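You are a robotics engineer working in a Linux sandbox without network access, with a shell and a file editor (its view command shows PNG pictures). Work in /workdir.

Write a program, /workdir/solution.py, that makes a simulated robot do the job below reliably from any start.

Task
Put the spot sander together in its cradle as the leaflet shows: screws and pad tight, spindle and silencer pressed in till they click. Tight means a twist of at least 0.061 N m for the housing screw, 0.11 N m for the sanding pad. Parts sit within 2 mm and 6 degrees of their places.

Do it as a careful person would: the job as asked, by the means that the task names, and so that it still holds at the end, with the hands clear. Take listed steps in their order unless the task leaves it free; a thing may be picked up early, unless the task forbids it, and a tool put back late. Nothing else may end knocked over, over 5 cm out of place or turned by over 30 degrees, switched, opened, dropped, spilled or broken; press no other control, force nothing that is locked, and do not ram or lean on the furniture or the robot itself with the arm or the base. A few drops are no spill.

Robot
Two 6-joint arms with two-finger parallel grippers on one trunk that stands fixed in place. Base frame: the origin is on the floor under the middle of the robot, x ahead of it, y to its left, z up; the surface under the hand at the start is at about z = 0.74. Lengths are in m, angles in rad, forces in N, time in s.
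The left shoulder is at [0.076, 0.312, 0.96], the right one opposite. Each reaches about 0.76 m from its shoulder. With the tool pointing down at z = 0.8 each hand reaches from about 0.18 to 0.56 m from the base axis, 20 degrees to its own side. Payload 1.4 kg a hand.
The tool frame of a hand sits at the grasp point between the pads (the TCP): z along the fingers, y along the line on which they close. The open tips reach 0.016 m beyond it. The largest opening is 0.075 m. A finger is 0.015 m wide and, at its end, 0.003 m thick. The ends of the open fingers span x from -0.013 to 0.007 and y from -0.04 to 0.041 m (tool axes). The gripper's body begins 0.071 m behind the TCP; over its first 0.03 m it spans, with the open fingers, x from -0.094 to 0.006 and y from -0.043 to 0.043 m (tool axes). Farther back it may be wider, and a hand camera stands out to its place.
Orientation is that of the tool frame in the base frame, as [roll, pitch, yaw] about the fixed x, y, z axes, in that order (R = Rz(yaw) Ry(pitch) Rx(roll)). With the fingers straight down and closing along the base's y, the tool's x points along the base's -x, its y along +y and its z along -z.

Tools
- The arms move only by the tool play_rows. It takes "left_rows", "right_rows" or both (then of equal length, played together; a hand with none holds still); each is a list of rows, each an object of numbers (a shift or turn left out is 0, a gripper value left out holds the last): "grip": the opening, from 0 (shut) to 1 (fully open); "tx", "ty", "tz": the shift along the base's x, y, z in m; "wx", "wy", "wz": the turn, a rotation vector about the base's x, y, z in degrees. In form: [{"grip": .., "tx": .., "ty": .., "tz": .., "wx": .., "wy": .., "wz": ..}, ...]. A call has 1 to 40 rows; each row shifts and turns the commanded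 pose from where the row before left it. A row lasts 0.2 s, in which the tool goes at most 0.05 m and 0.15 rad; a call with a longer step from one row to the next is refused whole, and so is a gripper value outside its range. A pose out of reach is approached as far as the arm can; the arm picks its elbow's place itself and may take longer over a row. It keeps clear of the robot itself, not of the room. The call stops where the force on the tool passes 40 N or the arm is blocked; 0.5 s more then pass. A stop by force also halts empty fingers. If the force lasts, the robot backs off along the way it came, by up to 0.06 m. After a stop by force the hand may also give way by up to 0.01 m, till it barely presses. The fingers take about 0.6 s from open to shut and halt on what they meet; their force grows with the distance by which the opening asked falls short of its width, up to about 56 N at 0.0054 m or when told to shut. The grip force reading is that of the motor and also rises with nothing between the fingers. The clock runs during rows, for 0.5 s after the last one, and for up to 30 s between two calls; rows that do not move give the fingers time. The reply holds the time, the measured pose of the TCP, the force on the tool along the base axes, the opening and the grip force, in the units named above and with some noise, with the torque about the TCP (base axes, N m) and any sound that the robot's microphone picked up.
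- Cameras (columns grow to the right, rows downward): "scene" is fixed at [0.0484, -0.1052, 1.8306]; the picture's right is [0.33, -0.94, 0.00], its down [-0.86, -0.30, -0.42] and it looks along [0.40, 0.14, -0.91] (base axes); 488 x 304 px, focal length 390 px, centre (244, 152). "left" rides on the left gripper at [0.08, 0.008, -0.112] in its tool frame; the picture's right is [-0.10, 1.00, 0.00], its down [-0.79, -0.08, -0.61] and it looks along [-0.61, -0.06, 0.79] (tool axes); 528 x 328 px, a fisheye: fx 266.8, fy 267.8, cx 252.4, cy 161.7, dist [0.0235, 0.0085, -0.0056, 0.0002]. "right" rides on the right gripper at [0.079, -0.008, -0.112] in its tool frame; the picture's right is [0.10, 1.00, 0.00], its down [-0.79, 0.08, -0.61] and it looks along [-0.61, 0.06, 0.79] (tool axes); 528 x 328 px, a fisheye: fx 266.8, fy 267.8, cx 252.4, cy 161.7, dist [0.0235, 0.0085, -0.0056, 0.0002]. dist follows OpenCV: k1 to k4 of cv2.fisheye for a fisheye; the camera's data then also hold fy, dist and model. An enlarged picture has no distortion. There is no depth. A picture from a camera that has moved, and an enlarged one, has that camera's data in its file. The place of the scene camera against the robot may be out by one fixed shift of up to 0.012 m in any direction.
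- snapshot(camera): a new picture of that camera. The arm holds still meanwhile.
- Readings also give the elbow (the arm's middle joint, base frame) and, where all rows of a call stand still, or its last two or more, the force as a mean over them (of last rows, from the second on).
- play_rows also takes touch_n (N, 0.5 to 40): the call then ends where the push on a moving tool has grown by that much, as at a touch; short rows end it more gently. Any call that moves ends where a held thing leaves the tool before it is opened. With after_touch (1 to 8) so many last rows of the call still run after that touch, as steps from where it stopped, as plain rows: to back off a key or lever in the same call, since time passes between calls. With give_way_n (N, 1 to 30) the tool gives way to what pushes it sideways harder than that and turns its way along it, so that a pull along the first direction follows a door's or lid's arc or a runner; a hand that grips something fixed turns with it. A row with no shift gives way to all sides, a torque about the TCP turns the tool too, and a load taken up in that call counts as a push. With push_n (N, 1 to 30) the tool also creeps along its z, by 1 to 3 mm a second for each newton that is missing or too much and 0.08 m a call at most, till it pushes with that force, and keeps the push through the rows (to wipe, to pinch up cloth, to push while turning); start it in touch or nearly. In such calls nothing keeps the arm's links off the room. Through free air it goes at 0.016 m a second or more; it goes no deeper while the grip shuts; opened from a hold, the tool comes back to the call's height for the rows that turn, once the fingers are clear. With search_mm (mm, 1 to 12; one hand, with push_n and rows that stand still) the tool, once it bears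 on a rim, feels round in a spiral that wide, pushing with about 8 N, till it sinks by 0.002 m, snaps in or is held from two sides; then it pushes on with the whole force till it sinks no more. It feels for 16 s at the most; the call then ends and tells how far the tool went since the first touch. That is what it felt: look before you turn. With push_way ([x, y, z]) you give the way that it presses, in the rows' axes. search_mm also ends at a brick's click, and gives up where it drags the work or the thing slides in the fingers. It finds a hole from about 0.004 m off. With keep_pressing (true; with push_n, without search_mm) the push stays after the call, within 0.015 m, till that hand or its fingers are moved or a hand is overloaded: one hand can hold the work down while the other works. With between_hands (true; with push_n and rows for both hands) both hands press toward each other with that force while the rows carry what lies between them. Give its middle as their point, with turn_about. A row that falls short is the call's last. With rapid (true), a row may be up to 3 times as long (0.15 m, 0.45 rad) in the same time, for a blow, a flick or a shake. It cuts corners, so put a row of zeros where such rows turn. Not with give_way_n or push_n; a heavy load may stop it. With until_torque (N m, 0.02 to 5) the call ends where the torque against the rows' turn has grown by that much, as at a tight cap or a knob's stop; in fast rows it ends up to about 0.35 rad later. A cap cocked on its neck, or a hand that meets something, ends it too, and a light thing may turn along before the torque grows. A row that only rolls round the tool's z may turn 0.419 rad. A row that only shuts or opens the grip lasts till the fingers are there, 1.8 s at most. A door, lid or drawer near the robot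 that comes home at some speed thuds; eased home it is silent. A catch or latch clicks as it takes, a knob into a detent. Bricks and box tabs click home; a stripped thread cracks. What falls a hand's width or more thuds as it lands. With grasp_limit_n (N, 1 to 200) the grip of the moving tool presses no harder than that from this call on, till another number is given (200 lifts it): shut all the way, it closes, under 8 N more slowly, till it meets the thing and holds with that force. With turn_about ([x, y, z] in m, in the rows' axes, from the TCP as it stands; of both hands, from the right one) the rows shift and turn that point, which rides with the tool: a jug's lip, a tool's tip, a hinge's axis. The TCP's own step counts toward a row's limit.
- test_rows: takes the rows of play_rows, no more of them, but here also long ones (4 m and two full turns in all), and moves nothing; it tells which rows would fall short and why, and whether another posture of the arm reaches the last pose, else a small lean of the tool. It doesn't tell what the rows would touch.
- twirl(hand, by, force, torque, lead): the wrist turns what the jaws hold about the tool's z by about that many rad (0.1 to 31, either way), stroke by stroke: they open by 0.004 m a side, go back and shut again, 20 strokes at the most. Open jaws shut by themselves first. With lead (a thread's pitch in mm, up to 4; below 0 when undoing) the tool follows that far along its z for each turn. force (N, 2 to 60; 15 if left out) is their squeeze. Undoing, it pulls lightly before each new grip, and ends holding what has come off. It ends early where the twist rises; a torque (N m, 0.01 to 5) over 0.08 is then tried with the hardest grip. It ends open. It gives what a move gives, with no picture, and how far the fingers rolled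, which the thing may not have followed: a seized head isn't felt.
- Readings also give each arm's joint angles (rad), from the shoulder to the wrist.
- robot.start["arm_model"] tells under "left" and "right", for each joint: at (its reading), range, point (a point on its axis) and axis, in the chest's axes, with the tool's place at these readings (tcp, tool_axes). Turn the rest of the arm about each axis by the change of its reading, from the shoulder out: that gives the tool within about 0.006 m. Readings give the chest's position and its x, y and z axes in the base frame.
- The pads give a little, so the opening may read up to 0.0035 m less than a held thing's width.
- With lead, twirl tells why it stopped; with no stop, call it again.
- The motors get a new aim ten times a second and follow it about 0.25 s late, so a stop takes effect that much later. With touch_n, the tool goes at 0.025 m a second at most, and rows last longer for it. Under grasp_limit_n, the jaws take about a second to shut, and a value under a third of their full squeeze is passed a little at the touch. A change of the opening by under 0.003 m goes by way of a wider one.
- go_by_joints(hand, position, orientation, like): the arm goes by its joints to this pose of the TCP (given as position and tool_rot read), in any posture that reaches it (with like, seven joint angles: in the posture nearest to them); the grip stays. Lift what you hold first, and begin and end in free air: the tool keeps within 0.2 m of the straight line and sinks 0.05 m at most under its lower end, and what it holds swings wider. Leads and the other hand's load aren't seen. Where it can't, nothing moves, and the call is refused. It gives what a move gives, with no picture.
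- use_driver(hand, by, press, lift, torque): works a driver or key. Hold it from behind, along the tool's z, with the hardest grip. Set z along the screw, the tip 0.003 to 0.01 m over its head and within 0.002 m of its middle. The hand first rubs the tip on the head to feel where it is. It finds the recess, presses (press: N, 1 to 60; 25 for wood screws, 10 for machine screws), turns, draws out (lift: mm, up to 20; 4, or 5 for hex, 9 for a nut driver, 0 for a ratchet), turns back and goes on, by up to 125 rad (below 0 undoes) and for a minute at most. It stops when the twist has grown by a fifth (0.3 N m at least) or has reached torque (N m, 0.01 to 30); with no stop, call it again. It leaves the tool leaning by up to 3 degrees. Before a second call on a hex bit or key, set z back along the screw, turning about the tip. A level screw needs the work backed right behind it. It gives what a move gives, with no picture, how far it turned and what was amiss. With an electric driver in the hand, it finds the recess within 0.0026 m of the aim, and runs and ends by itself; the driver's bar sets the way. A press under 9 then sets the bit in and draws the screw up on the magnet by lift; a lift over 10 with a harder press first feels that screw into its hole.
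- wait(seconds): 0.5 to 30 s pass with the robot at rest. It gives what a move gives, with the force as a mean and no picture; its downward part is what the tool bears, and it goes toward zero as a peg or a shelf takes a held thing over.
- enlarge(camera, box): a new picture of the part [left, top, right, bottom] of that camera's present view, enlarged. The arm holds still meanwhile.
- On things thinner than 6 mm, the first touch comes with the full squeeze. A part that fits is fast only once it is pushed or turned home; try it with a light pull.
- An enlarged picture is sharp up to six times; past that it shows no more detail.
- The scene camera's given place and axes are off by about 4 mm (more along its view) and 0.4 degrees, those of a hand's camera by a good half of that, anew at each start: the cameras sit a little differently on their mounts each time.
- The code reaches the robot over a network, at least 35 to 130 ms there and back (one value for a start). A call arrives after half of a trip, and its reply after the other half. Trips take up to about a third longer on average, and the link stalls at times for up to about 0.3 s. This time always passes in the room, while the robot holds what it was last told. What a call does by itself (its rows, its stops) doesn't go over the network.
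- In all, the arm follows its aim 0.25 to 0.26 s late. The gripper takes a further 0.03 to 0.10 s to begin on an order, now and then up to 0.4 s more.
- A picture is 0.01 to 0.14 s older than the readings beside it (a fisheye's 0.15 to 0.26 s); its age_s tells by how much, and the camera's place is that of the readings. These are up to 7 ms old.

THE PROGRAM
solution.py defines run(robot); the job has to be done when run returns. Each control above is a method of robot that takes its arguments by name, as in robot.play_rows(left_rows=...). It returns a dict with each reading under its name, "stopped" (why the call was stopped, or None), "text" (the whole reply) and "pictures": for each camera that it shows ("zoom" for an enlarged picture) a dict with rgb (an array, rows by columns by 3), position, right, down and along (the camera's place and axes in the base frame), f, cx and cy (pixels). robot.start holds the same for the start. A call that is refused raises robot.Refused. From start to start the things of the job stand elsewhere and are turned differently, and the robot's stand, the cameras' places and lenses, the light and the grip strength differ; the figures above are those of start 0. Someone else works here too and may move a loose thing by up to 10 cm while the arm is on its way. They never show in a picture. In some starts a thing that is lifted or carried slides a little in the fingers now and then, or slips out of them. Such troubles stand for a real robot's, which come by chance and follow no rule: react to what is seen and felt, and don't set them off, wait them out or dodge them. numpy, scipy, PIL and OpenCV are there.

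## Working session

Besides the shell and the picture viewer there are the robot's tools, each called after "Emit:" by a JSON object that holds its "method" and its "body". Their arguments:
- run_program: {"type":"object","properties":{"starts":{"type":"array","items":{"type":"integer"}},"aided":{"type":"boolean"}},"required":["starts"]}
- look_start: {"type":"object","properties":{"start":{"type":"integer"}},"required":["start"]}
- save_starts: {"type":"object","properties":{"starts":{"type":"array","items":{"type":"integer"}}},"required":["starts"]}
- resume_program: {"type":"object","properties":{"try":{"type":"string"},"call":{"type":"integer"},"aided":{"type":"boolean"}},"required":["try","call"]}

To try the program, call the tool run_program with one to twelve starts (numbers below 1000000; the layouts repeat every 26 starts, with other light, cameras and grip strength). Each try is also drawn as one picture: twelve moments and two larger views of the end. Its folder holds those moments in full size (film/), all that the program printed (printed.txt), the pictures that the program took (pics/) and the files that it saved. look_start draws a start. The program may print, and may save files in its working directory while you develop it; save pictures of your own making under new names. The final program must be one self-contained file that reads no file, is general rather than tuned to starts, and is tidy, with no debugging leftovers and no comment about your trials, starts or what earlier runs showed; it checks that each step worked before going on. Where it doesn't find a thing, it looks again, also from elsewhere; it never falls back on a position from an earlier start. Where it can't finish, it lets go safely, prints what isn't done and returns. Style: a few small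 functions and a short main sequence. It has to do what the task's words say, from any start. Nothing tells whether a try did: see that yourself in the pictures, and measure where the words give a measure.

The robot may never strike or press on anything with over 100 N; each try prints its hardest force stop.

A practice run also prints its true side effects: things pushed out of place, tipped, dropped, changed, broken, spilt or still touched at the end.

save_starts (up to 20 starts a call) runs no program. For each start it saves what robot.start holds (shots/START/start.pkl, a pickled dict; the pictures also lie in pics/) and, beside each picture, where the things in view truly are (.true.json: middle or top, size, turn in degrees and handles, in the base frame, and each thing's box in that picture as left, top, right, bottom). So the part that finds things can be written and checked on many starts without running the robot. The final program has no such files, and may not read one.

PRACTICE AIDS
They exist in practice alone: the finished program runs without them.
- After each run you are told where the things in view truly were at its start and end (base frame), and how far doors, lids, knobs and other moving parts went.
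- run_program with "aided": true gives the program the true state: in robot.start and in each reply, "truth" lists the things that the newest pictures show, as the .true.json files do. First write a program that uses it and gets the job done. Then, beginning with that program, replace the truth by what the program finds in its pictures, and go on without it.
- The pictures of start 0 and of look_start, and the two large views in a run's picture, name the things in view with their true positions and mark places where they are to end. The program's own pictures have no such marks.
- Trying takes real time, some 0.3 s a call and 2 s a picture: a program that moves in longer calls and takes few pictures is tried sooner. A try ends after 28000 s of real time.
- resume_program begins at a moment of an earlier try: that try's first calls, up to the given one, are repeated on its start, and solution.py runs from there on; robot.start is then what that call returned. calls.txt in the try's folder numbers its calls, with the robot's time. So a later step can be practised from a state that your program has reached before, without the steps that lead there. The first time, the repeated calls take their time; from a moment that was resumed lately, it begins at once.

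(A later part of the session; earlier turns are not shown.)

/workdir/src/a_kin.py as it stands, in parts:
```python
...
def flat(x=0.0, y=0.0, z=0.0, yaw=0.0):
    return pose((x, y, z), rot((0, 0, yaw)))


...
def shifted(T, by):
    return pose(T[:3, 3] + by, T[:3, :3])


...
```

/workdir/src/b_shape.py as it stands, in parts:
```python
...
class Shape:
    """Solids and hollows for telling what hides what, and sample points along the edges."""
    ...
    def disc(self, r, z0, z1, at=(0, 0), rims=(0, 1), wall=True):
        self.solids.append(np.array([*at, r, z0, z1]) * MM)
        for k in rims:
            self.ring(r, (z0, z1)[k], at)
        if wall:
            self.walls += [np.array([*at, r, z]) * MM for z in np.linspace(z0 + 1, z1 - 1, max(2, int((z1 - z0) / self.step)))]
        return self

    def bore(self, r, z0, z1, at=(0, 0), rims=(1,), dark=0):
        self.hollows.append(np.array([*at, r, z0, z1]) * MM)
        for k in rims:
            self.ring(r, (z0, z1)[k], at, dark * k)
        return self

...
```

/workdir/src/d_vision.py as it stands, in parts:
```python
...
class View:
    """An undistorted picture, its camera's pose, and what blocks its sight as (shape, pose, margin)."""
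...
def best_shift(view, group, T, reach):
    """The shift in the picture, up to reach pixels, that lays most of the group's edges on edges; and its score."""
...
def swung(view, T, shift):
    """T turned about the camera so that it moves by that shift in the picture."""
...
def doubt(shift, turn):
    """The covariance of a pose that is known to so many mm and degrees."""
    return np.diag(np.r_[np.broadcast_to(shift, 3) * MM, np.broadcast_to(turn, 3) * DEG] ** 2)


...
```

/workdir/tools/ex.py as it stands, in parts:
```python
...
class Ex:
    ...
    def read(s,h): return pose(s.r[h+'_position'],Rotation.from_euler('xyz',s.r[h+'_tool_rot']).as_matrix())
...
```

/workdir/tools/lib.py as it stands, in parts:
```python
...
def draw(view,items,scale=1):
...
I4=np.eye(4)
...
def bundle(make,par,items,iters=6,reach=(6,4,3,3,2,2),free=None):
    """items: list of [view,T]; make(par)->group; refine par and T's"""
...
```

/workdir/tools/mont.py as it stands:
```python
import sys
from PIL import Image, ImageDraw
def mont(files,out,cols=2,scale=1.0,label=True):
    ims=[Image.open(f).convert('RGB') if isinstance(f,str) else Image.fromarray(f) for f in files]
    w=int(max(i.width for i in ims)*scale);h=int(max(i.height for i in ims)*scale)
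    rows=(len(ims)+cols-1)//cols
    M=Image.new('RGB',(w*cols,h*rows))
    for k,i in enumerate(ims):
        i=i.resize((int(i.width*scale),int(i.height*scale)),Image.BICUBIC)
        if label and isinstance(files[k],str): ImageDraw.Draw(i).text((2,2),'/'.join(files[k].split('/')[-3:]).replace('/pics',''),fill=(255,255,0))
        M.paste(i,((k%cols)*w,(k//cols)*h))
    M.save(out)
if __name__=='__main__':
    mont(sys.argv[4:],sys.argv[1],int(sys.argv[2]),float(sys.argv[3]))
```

View /workdir/v/a.png

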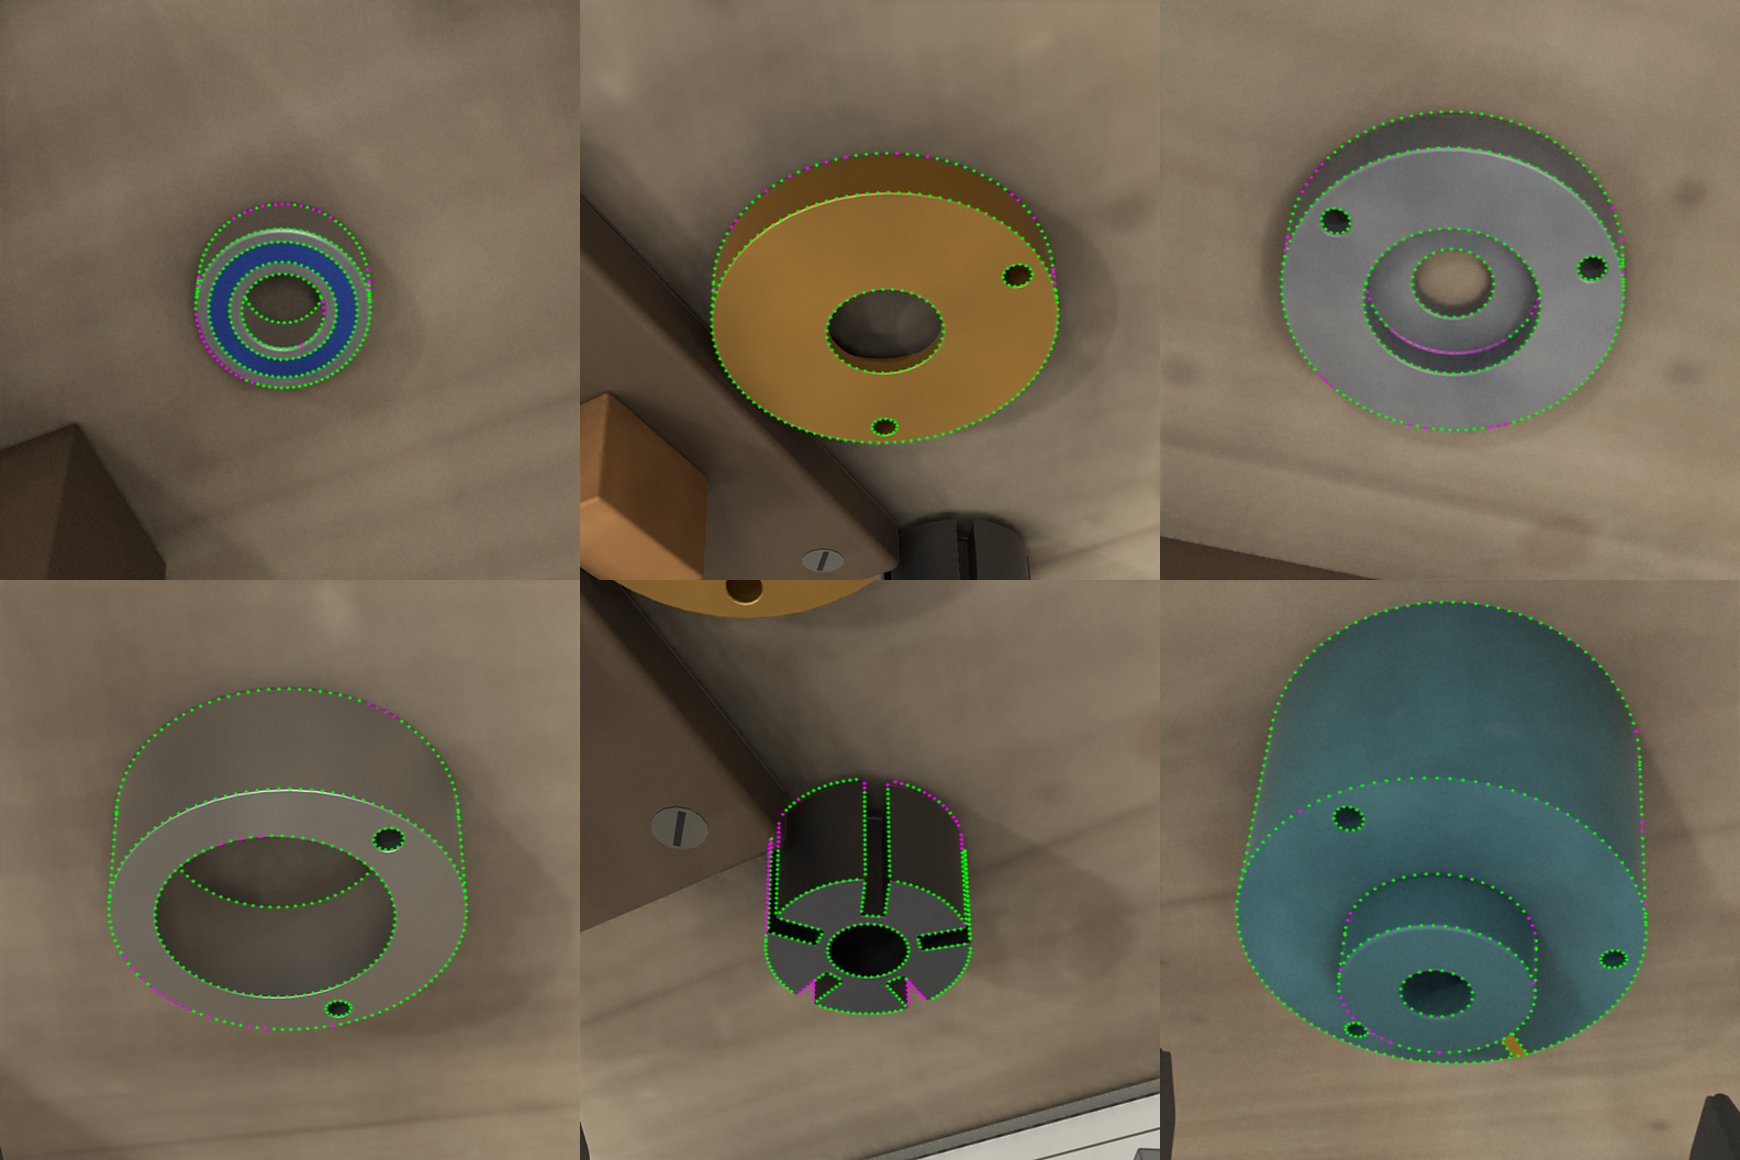

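```bash
cd /workdir; cat > tools/pf2.py <<'E'
exec(open('tools/lib.py').read())
def vr(p):
    s=Shape(2).box((p['w'],p['l']),0,p['h'],(60+p['x'],240+p['y']),edges='tsb')
    v=Shape(.8).box((p['vw'],p['vt']),0,p['vh'],edges='ts')
    return [(s,I4)]+[(v,flat(.06,.308-.034*k,.007)) for k in range(5)]
def sr(p):
    s=Shape(3).box((p['w'],p['y0']-p['y1']),0,p['h'],(-25+p['x'],(p['y0']+p['y1'])/2)).bore(p['hr'],0,p['h'],(-25,p['hy']),dark=1)
    sc=Shape(.8).disc(p['r'],30,50,rims=()).disc(p['R'],p['z'],p['Z'])
    si=Shape(1).disc(p['c'],10,p['cz'],rims=(1,)).disc(p['b'],p['cz'],p['bz'],rims=(1,))
    pr=Shape(3).box((p['pw'],p['p0']-p['p1']),0,p['ph'],(80+p['px'],(p['p0']+p['p1'])/2))
    pad=Shape(2).disc(p['pr'],p['pz'],p['pZ'])
    return [(s,I4),(pr,I4),(si,flat(-.025,-.302,.036)),(pad,flat(.08,-.245,.036))]+[(sc,flat(-.025,-.2-.032*k,.009)) for k in range(3)]
def spindle(p): return [(Shape().disc(p['r'],7,p['z'],rims=()).disc(p['R'],p['z'],p['H']).bore(p['hr'],66,p['H'],(p['ex'],p['ey']),dark=1),I4)]
ims=[]
for tags,mk,par,fix in((('vrack','vane'),vr,dict(w=24.01,l=170.01,h=12.01,x=0,y=0,vw=7.6,vt=3.01,vh=19.01),('vh',)),
   (('srack','screw','sil','pad'),sr,dict(w=40.01,y0=-180.,y1=-405.01,h=46.01,x=0,hr=6.5,hy=-363,r=2.5,R=4.2,z=50.01,Z=55.01,c=8.,cz=14.01,b=7.,bz=29.01,pw=36.01,p0=-205.,p1=-365.01,ph=46.01,px=0,pr=31.,pz=16.01,pZ=27.01),('Z',))):
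    items=[]
    for st in(0,10):
        for x in pickle.load(open(f'runs/005_start{st}/log.pkl','rb')):
            if x.get('tag') not in tags: continue
            v=View(x['pic']);g=mk(par);c=x['p']-[.51,.01,.74];g=[(s,flat(*-c)@a) for s,a in g];T=flat(*x['p']);best=None
            for dz in(-.012,0,.012):
                T1=shifted(T,dz*v.T[:3,2]);sh,sc=best_shift(v,g,T1,120);f=fit([v],g,swung(v,T1,sh),doubt(10,3),(14,10,8,5,3,2))
                if best is None or f.match>best.match: best=f
            items.append([v,best.T@flat(*-c),best.match])
    print(np.array([i[2] for i in items]))
    items=[i[:2] for i in items if i[2]>.25]
    p=bundle(mk,par,items,10,(14,12,10,8,6,4,3,3,2,2),free=[k for k in par if k not in fix])
    print([round(float(fit([v],mk(p),T,doubt(10,5)).match),2) for v,T in items])
    ims+=[draw(items[i][0],[(mk(p),items[i][1])]) for i in((1,4) if mk==vr else (0,1,4,7,9,11))]
L=pickle.load(open(f'runs/005_start0/log.pkl','rb'))
ims.append([x for x in L if x.get('tag')=='sander spindle'][2]['pic']['rgb'])
mont(ims,'v/a.png',3,1.1)
E
python3 tools/pf2.py
```

```text
[0.79 0.72 0.68 0.73 0.64 0.59 0.78 0.73 0.73 0.64 0.57 0.68]
w=23.93(0.03) l=170.00(4.47) h=13.72(0.03) x=0.01(0.03) y=0.09(0.04) vw=7.49(0.02) vt=2.86(0.01)
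[0.89, 0.96, 0.83, 0.94, 0.9, 0.9, 0.88, 0.95, 0.87, 0.91, 0.87, 0.91]
[0.69 0.7  0.66 0.58 0.64 0.63 0.69 0.69 0.72 0.73 0.65 0.75 0.7  0.72 0.69 0.6  0.64 0.66 0.72 0.68 0.71 0.73 0.71 0.8 ]
w=39.89(0.02) y0=-180.04(0.03) y1=-409.54(0.33) h=45.08(0.04) x=-0.06(0.02) hr=6.50(0.07) hy=-365.05(0.11) r=2.53(0.01) R=3.99(0.01) z=50.26(0.03) c=8.01(0.01) cz=13.30(0.05) b=6.95(0.01) bz=28.02(0.04) pw=36.01(0.06) p0=-205.19(0.04) p1=-374.92(0.10) ph=44.26(0.04) px=0.05(0.06) pr=31.09(0.02) pz=14.91(0.05) pZ=27.25(0.05)
[0.8, 0.87, 0.78, 0.8, 0.91, 0.89, 0.85, 0.84, 0.87, 0.91, 0.95, 0.9, 0.82, 0.9, 0.81, 0.81, 0.9, 0.89, 0.86, 0.87, 0.88, 0.91, 0.98, 0.93]
```

View /workdir/v/a.png

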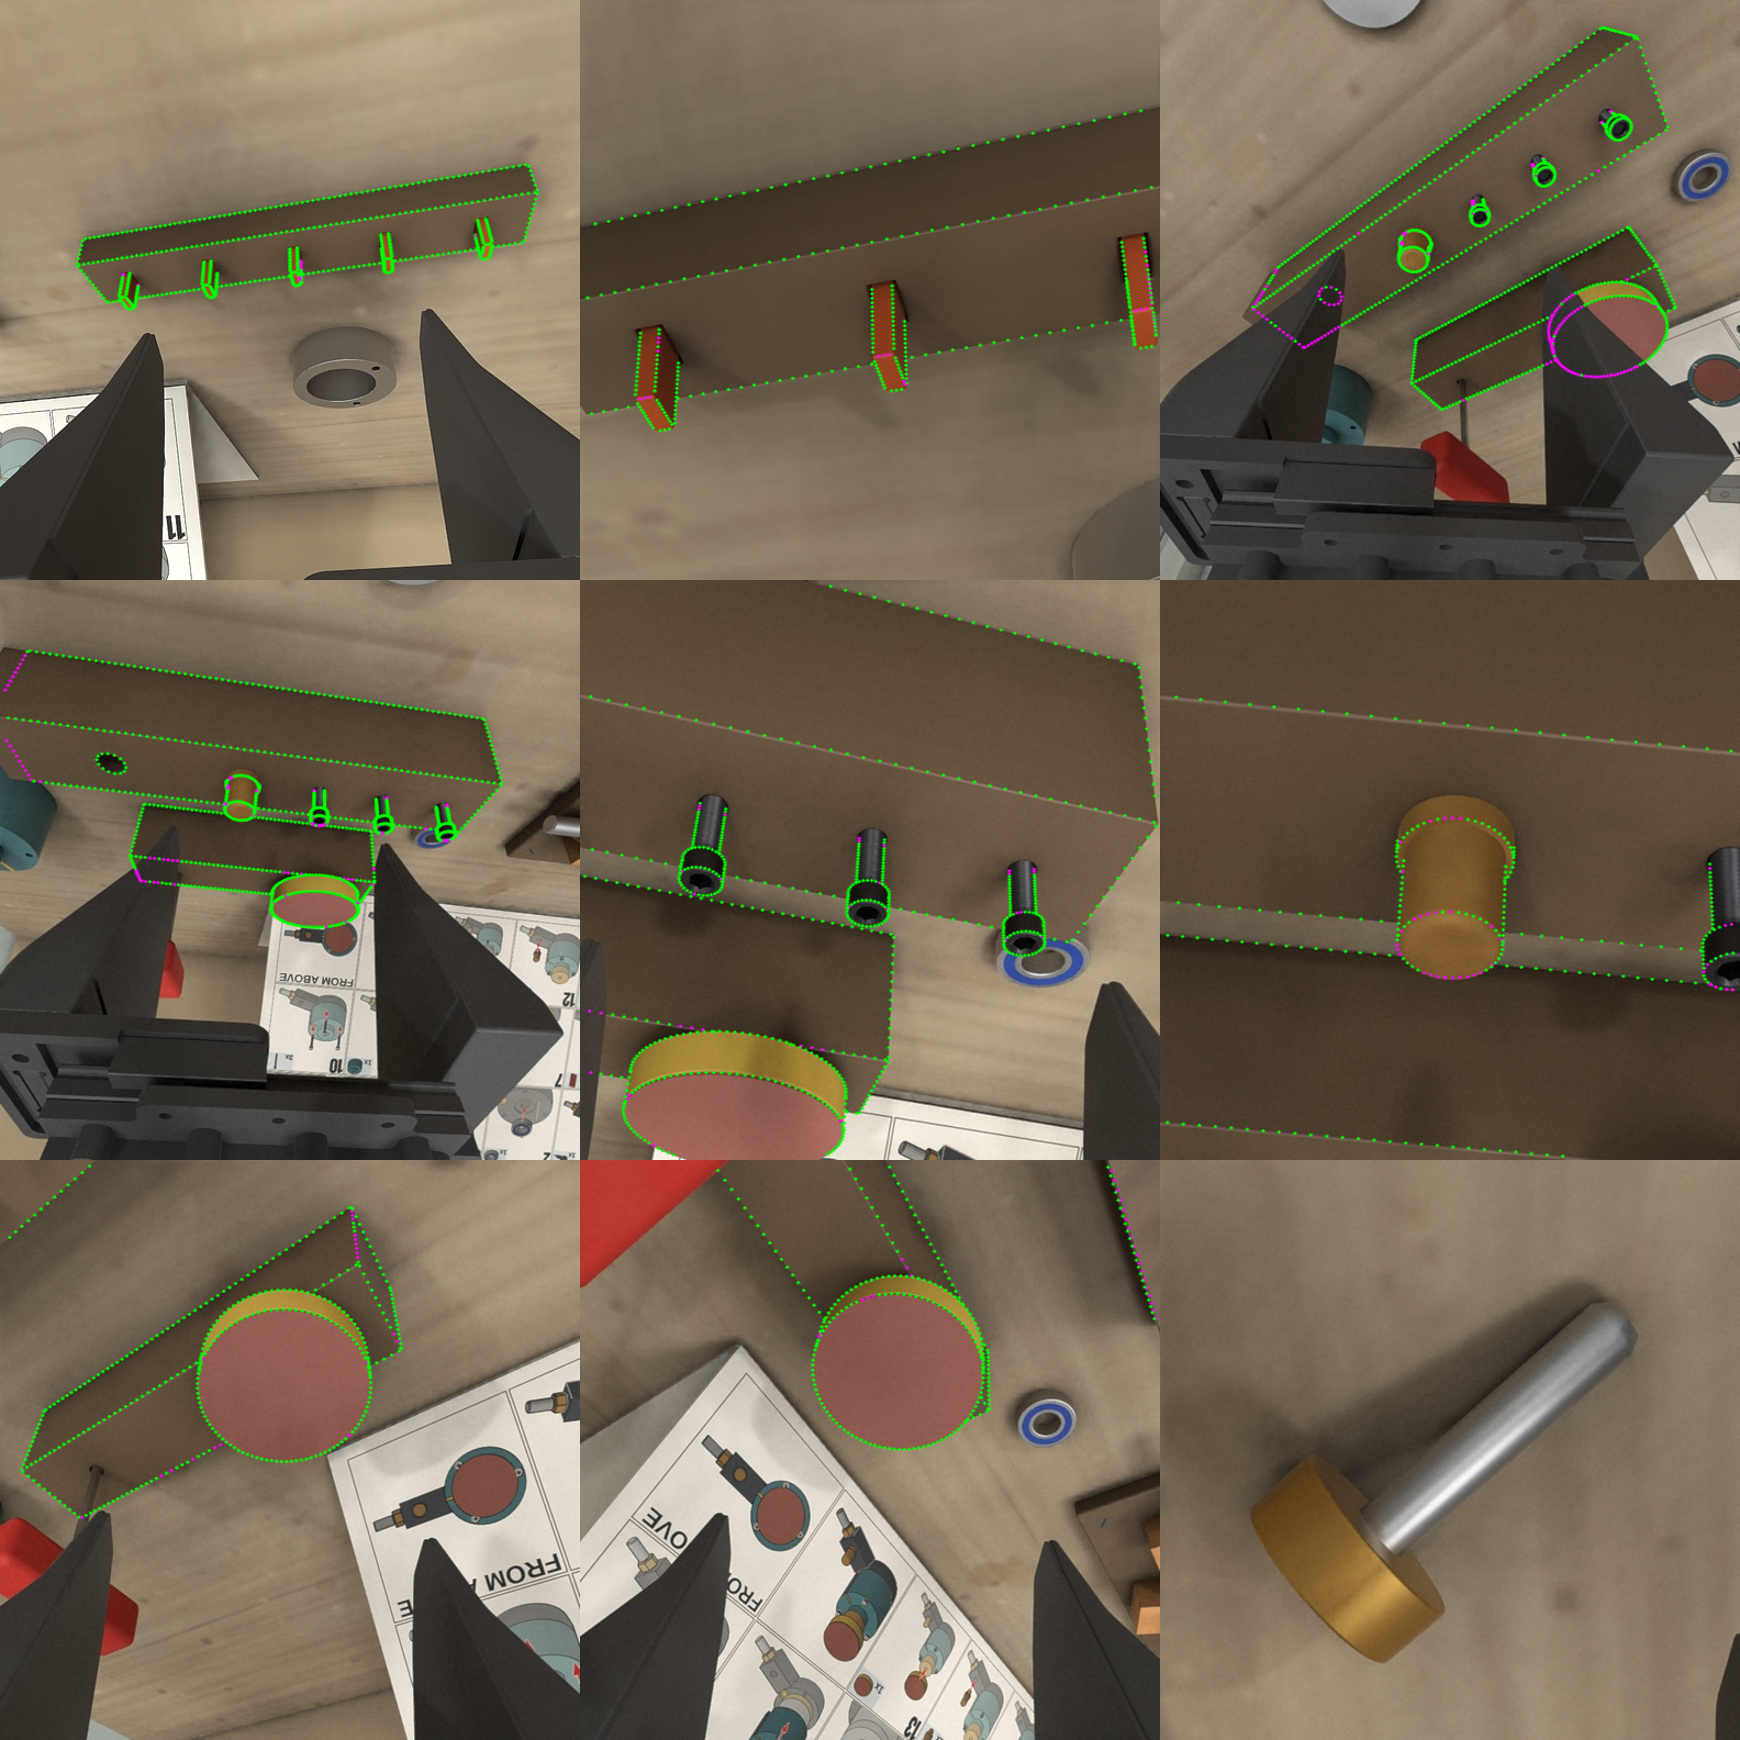

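```bash
cd /workdir && ls -la . src tools runs && cat src/a_kin.py
```

```text
.:
total 52
drwxr-xr-x  9 agent agent 4096 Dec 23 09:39 .
drwxr-xr-x 22 root  root  4096 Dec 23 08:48 ..
drwxr-xr-x  2 agent agent 4096 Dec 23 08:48 pics
drwxr-xr-x 10 agent agent 4096 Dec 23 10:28 runs
drwxr-xr-x 22 agent agent 4096 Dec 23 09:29 shots
-rw-r--r--  1 agent agent 8641 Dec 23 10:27 solution.py
drwxr-xr-x  2 agent agent 4096 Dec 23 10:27 src
drwxr-xr-x  3 agent agent 4096 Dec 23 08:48 start0
drwxr-xr-x  2 agent agent 4096 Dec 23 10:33 tools
drwxr-xr-x  2 agent agent 4096 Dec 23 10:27 v

runs:
total 40
drwxr-xr-x 10 agent agent 4096 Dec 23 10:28 .
drwxr-xr-x  9 agent agent 4096 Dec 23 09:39 ..
drwxr-xr-x  4 agent agent 4096 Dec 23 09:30 002_start0
drwxr-xr-x  4 agent agent 4096 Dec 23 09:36 003_start0
drwxr-xr-x  4 agent agent 4096 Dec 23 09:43 004_start0
drwxr-xr-x  4 agent agent 4096 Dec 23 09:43 004_start1
drwxr-xr-x  4 agent agent 4096 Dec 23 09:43 004_start10
drwxr-xr-x  4 agent agent 4096 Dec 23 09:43 004_start3
drwxr-xr-x  4 agent agent 4096 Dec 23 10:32 005_start0
drwxr-xr-x  4 agent agent 4096 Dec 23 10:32 005_start10

src:
total 36
drwxr-xr-x 2 agent agent 4096 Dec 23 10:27 .
drwxr-xr-x 9 agent agent 4096 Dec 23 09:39 ..
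-rw-r--r-- 1 agent agent 4119 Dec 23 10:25 a_kin.py
-rw-r--r-- 1 agent agent 5364 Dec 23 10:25 b_shape.py
-rw-r--r-- 1 agent agent  854 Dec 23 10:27 c_models.py
-rw-r--r-- 1 agent agent 7875 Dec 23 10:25 d_vision.py

tools:
total 72
drwxr-xr-x 2 agent agent 4096 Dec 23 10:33 .
drwxr-xr-x 9 agent agent 4096 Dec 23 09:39 ..
-rw-r--r-- 1 agent agent  755 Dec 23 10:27 an1.py
-rw-r--r-- 1 agent agent  805 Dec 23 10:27 an2.py
-rw-r--r-- 1 agent agent 1978 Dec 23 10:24 bp.py
-rw-r--r-- 1 agent agent 2088 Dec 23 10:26 cr.py
-rw-r--r-- 1 agent agent 1249 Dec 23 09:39 e2.py
-rw-r--r-- 1 agent agent 2070 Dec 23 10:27 e3.py
-rw-r--r-- 1 agent agent 2452 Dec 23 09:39 ex.py
-rw-r--r-- 1 agent agent  865 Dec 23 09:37 kin0.py
-rw-r--r-- 1 agent agent  699 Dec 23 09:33 lay.py
-rw-r--r-- 1 agent agent  998 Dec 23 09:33 lay2.py
-rw-r--r-- 1 agent agent 2577 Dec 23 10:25 lib.py
-rw-r--r-- 1 agent agent  758 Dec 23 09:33 mont.py
-rw-r--r-- 1 agent agent 3116 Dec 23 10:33 pf.py
-rw-r--r-- 1 agent agent 2409 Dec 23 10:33 pf2.py
-rw-r--r-- 1 agent agent  744 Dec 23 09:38 t1.py
-rw-r--r-- 1 agent agent  597 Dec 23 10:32 v1.py
from collections import namedtuple

import numpy as np
import cv2
from scipy.spatial import ConvexHull
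from scipy.spatial.transform import Rotation

MM = 0.001
DEG = np.pi / 180
TABLE = 0.74
UP = np.array([0.0, 0.0, 1.0])


# ---------------------------------------------------------------- poses

def pose(p=(0, 0, 0), R=np.eye(3)):
    T = np.eye(4)
    T[:3, :3], T[:3, 3] = R, p
    return T


def rot(v):
    return cv2.Rodrigues(np.asarray(v, float))[0]


def rotvec(R):
    return Rotation.from_matrix(R[:3, :3]).as_rotvec()


def flat(x=0.0, y=0.0, z=0.0, yaw=0.0):
    return pose((x, y, z), rot((0, 0, yaw)))


def inv(T):
    return pose(-T[:3, :3].T @ T[:3, 3], T[:3, :3].T)


def carry(T, points):
    return np.asarray(points) @ T[:3, :3].T + T[:3, 3]


def shifted(T, by):
    return pose(T[:3, 3] + by, T[:3, :3])


def nudged(T, d):
    """T shifted by d[:3] and turned about its own origin by d[3:]."""
    return pose(T[:3, 3] + d[:3], rot(d[3:]) @ T[:3, :3])


def gap(A, B):
    """The nudge that takes A to B."""
    return np.r_[B[:3, 3] - A[:3, 3], rotvec(B[:3, :3] @ A[:3, :3].T)]


def yaw_of(T):
    return np.arctan2(T[1, 0] - T[0, 1], T[0, 0] + T[1, 1])


def wrap(a, period=2 * np.pi):
    return (a + period / 2) % period - period / 2


def unit(v):
    return v / np.maximum(np.linalg.norm(v, axis=-1, keepdims=True), 1e-12)


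def tool(p, heading, lean):
    """Fingers down and closing level, their tips leant forward toward the heading."""
    return pose(p, rot((0, 0, heading)) @ rot((0, np.pi - lean, 0)))


# ---------------------------------------------------------------- the arm's linkage

SHOULDER = {'left': np.array([0.06, 0.3, 0.96]), 'right': np.array([0.06, -0.3, 0.96])}
UPPER, FORE, FORE_BEND, WRIST = 0.264, np.hypot(0.245, 0.06), np.arctan2(0.06, 0.245), 0.074
TCP_FROM_WRIST = np.array([0.044, 0.0, 0.1663])
LOW = np.array([-2.5, -1.535, 0.3, -1.535, -1.535, -2.059])
HIGH = np.array([2.5, 2.059, 3.054, 1.535, 1.535, 2.059])


def linkage(hand, q):
    """Tool pose, and a point and the axis of each joint."""
    R = rot((0, 0, q[0]))
    across = R[:, 1]
    shoulder = SHOULDER[hand] + 0.02 * R[:, 0]
    elbow = shoulder + R @ [UPPER * np.sin(q[1]), 0, UPPER * np.cos(q[1])]
    slope = q[1] + q[2] - np.pi / 2
    fore = elbow + R @ [FORE * np.cos(slope - FORE_BEND), 0, -FORE * np.sin(slope - FORE_BEND)]
    R = R @ rot((0, slope + q[3], 0))
    wrist, swing = fore + WRIST * R[:, 0], R[:, 2]
    R = R @ rot((0, 0, q[4])) @ rot((0, np.pi / 2, 0)) @ rot((0, 0, q[5]))
    points = np.array([SHOULDER[hand], shoulder, elbow, fore, wrist, wrist])
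    axes = np.array([UP, across, across, across, swing, R[:, 2]])
    return pose(wrist + R @ TCP_FROM_WRIST, R), points, axes


def forward(hand, q):
    return linkage(hand, q)[0]


def jacobian(hand, q):
    T, points, axes = linkage(hand, q)
    return np.vstack([np.cross(axes, T[:3, 3] - points).T, axes.T])


def joints(hand, T):
    """Joint angles for a tool pose; out of reach, the elbow's angle comes out under its range."""
    w = T[:3, 3] - T[:3, :3] @ TCP_FROM_WRIST - SHOULDER[hand]
    turn = np.arctan2(w[1], w[0])
    R = rot((0, 0, -turn)) @ T[:3, :3]
    pitch, swing = np.arctan2(-R[2, 2], R[0, 2]), np.arcsin(np.clip(R[1, 2], -1, 1))
    rest = (rot((0, pitch, 0)) @ rot((0, 0, swing)) @ rot((0, np.pi / 2, 0))).T @ R
    out, up = np.hypot(w[0], w[1]) - 0.02 - WRIST * np.cos(pitch), w[2] + WRIST * np.sin(pitch)
    cos = (out ** 2 + up ** 2 - UPPER ** 2 - FORE ** 2) / (2 * UPPER * FORE)
    bend = np.arccos(max(cos, -1)) if cos <= 1 else 1 - cos
    lift = np.arctan2(out, up) - np.arctan2(FORE * np.sin(bend), UPPER + FORE * np.cos(bend))
    elbow = bend + FORE_BEND
    return np.array([turn, lift, elbow, pitch + np.pi / 2 - lift - elbow, swing, np.arctan2(rest[1, 0], rest[0, 0])])


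def slack(hand, T):
    """How far (rad) the nearest joint is from its end at this tool pose; negative out of reach."""
    q = joints(hand, T)
    return min((q - LOW).min(), (HIGH - q).min())


def bearing_from(hand, p):
    return np.arctan2(p[1] - SHOULDER[hand][1], p[0] - SHOULDER[hand][0])
```

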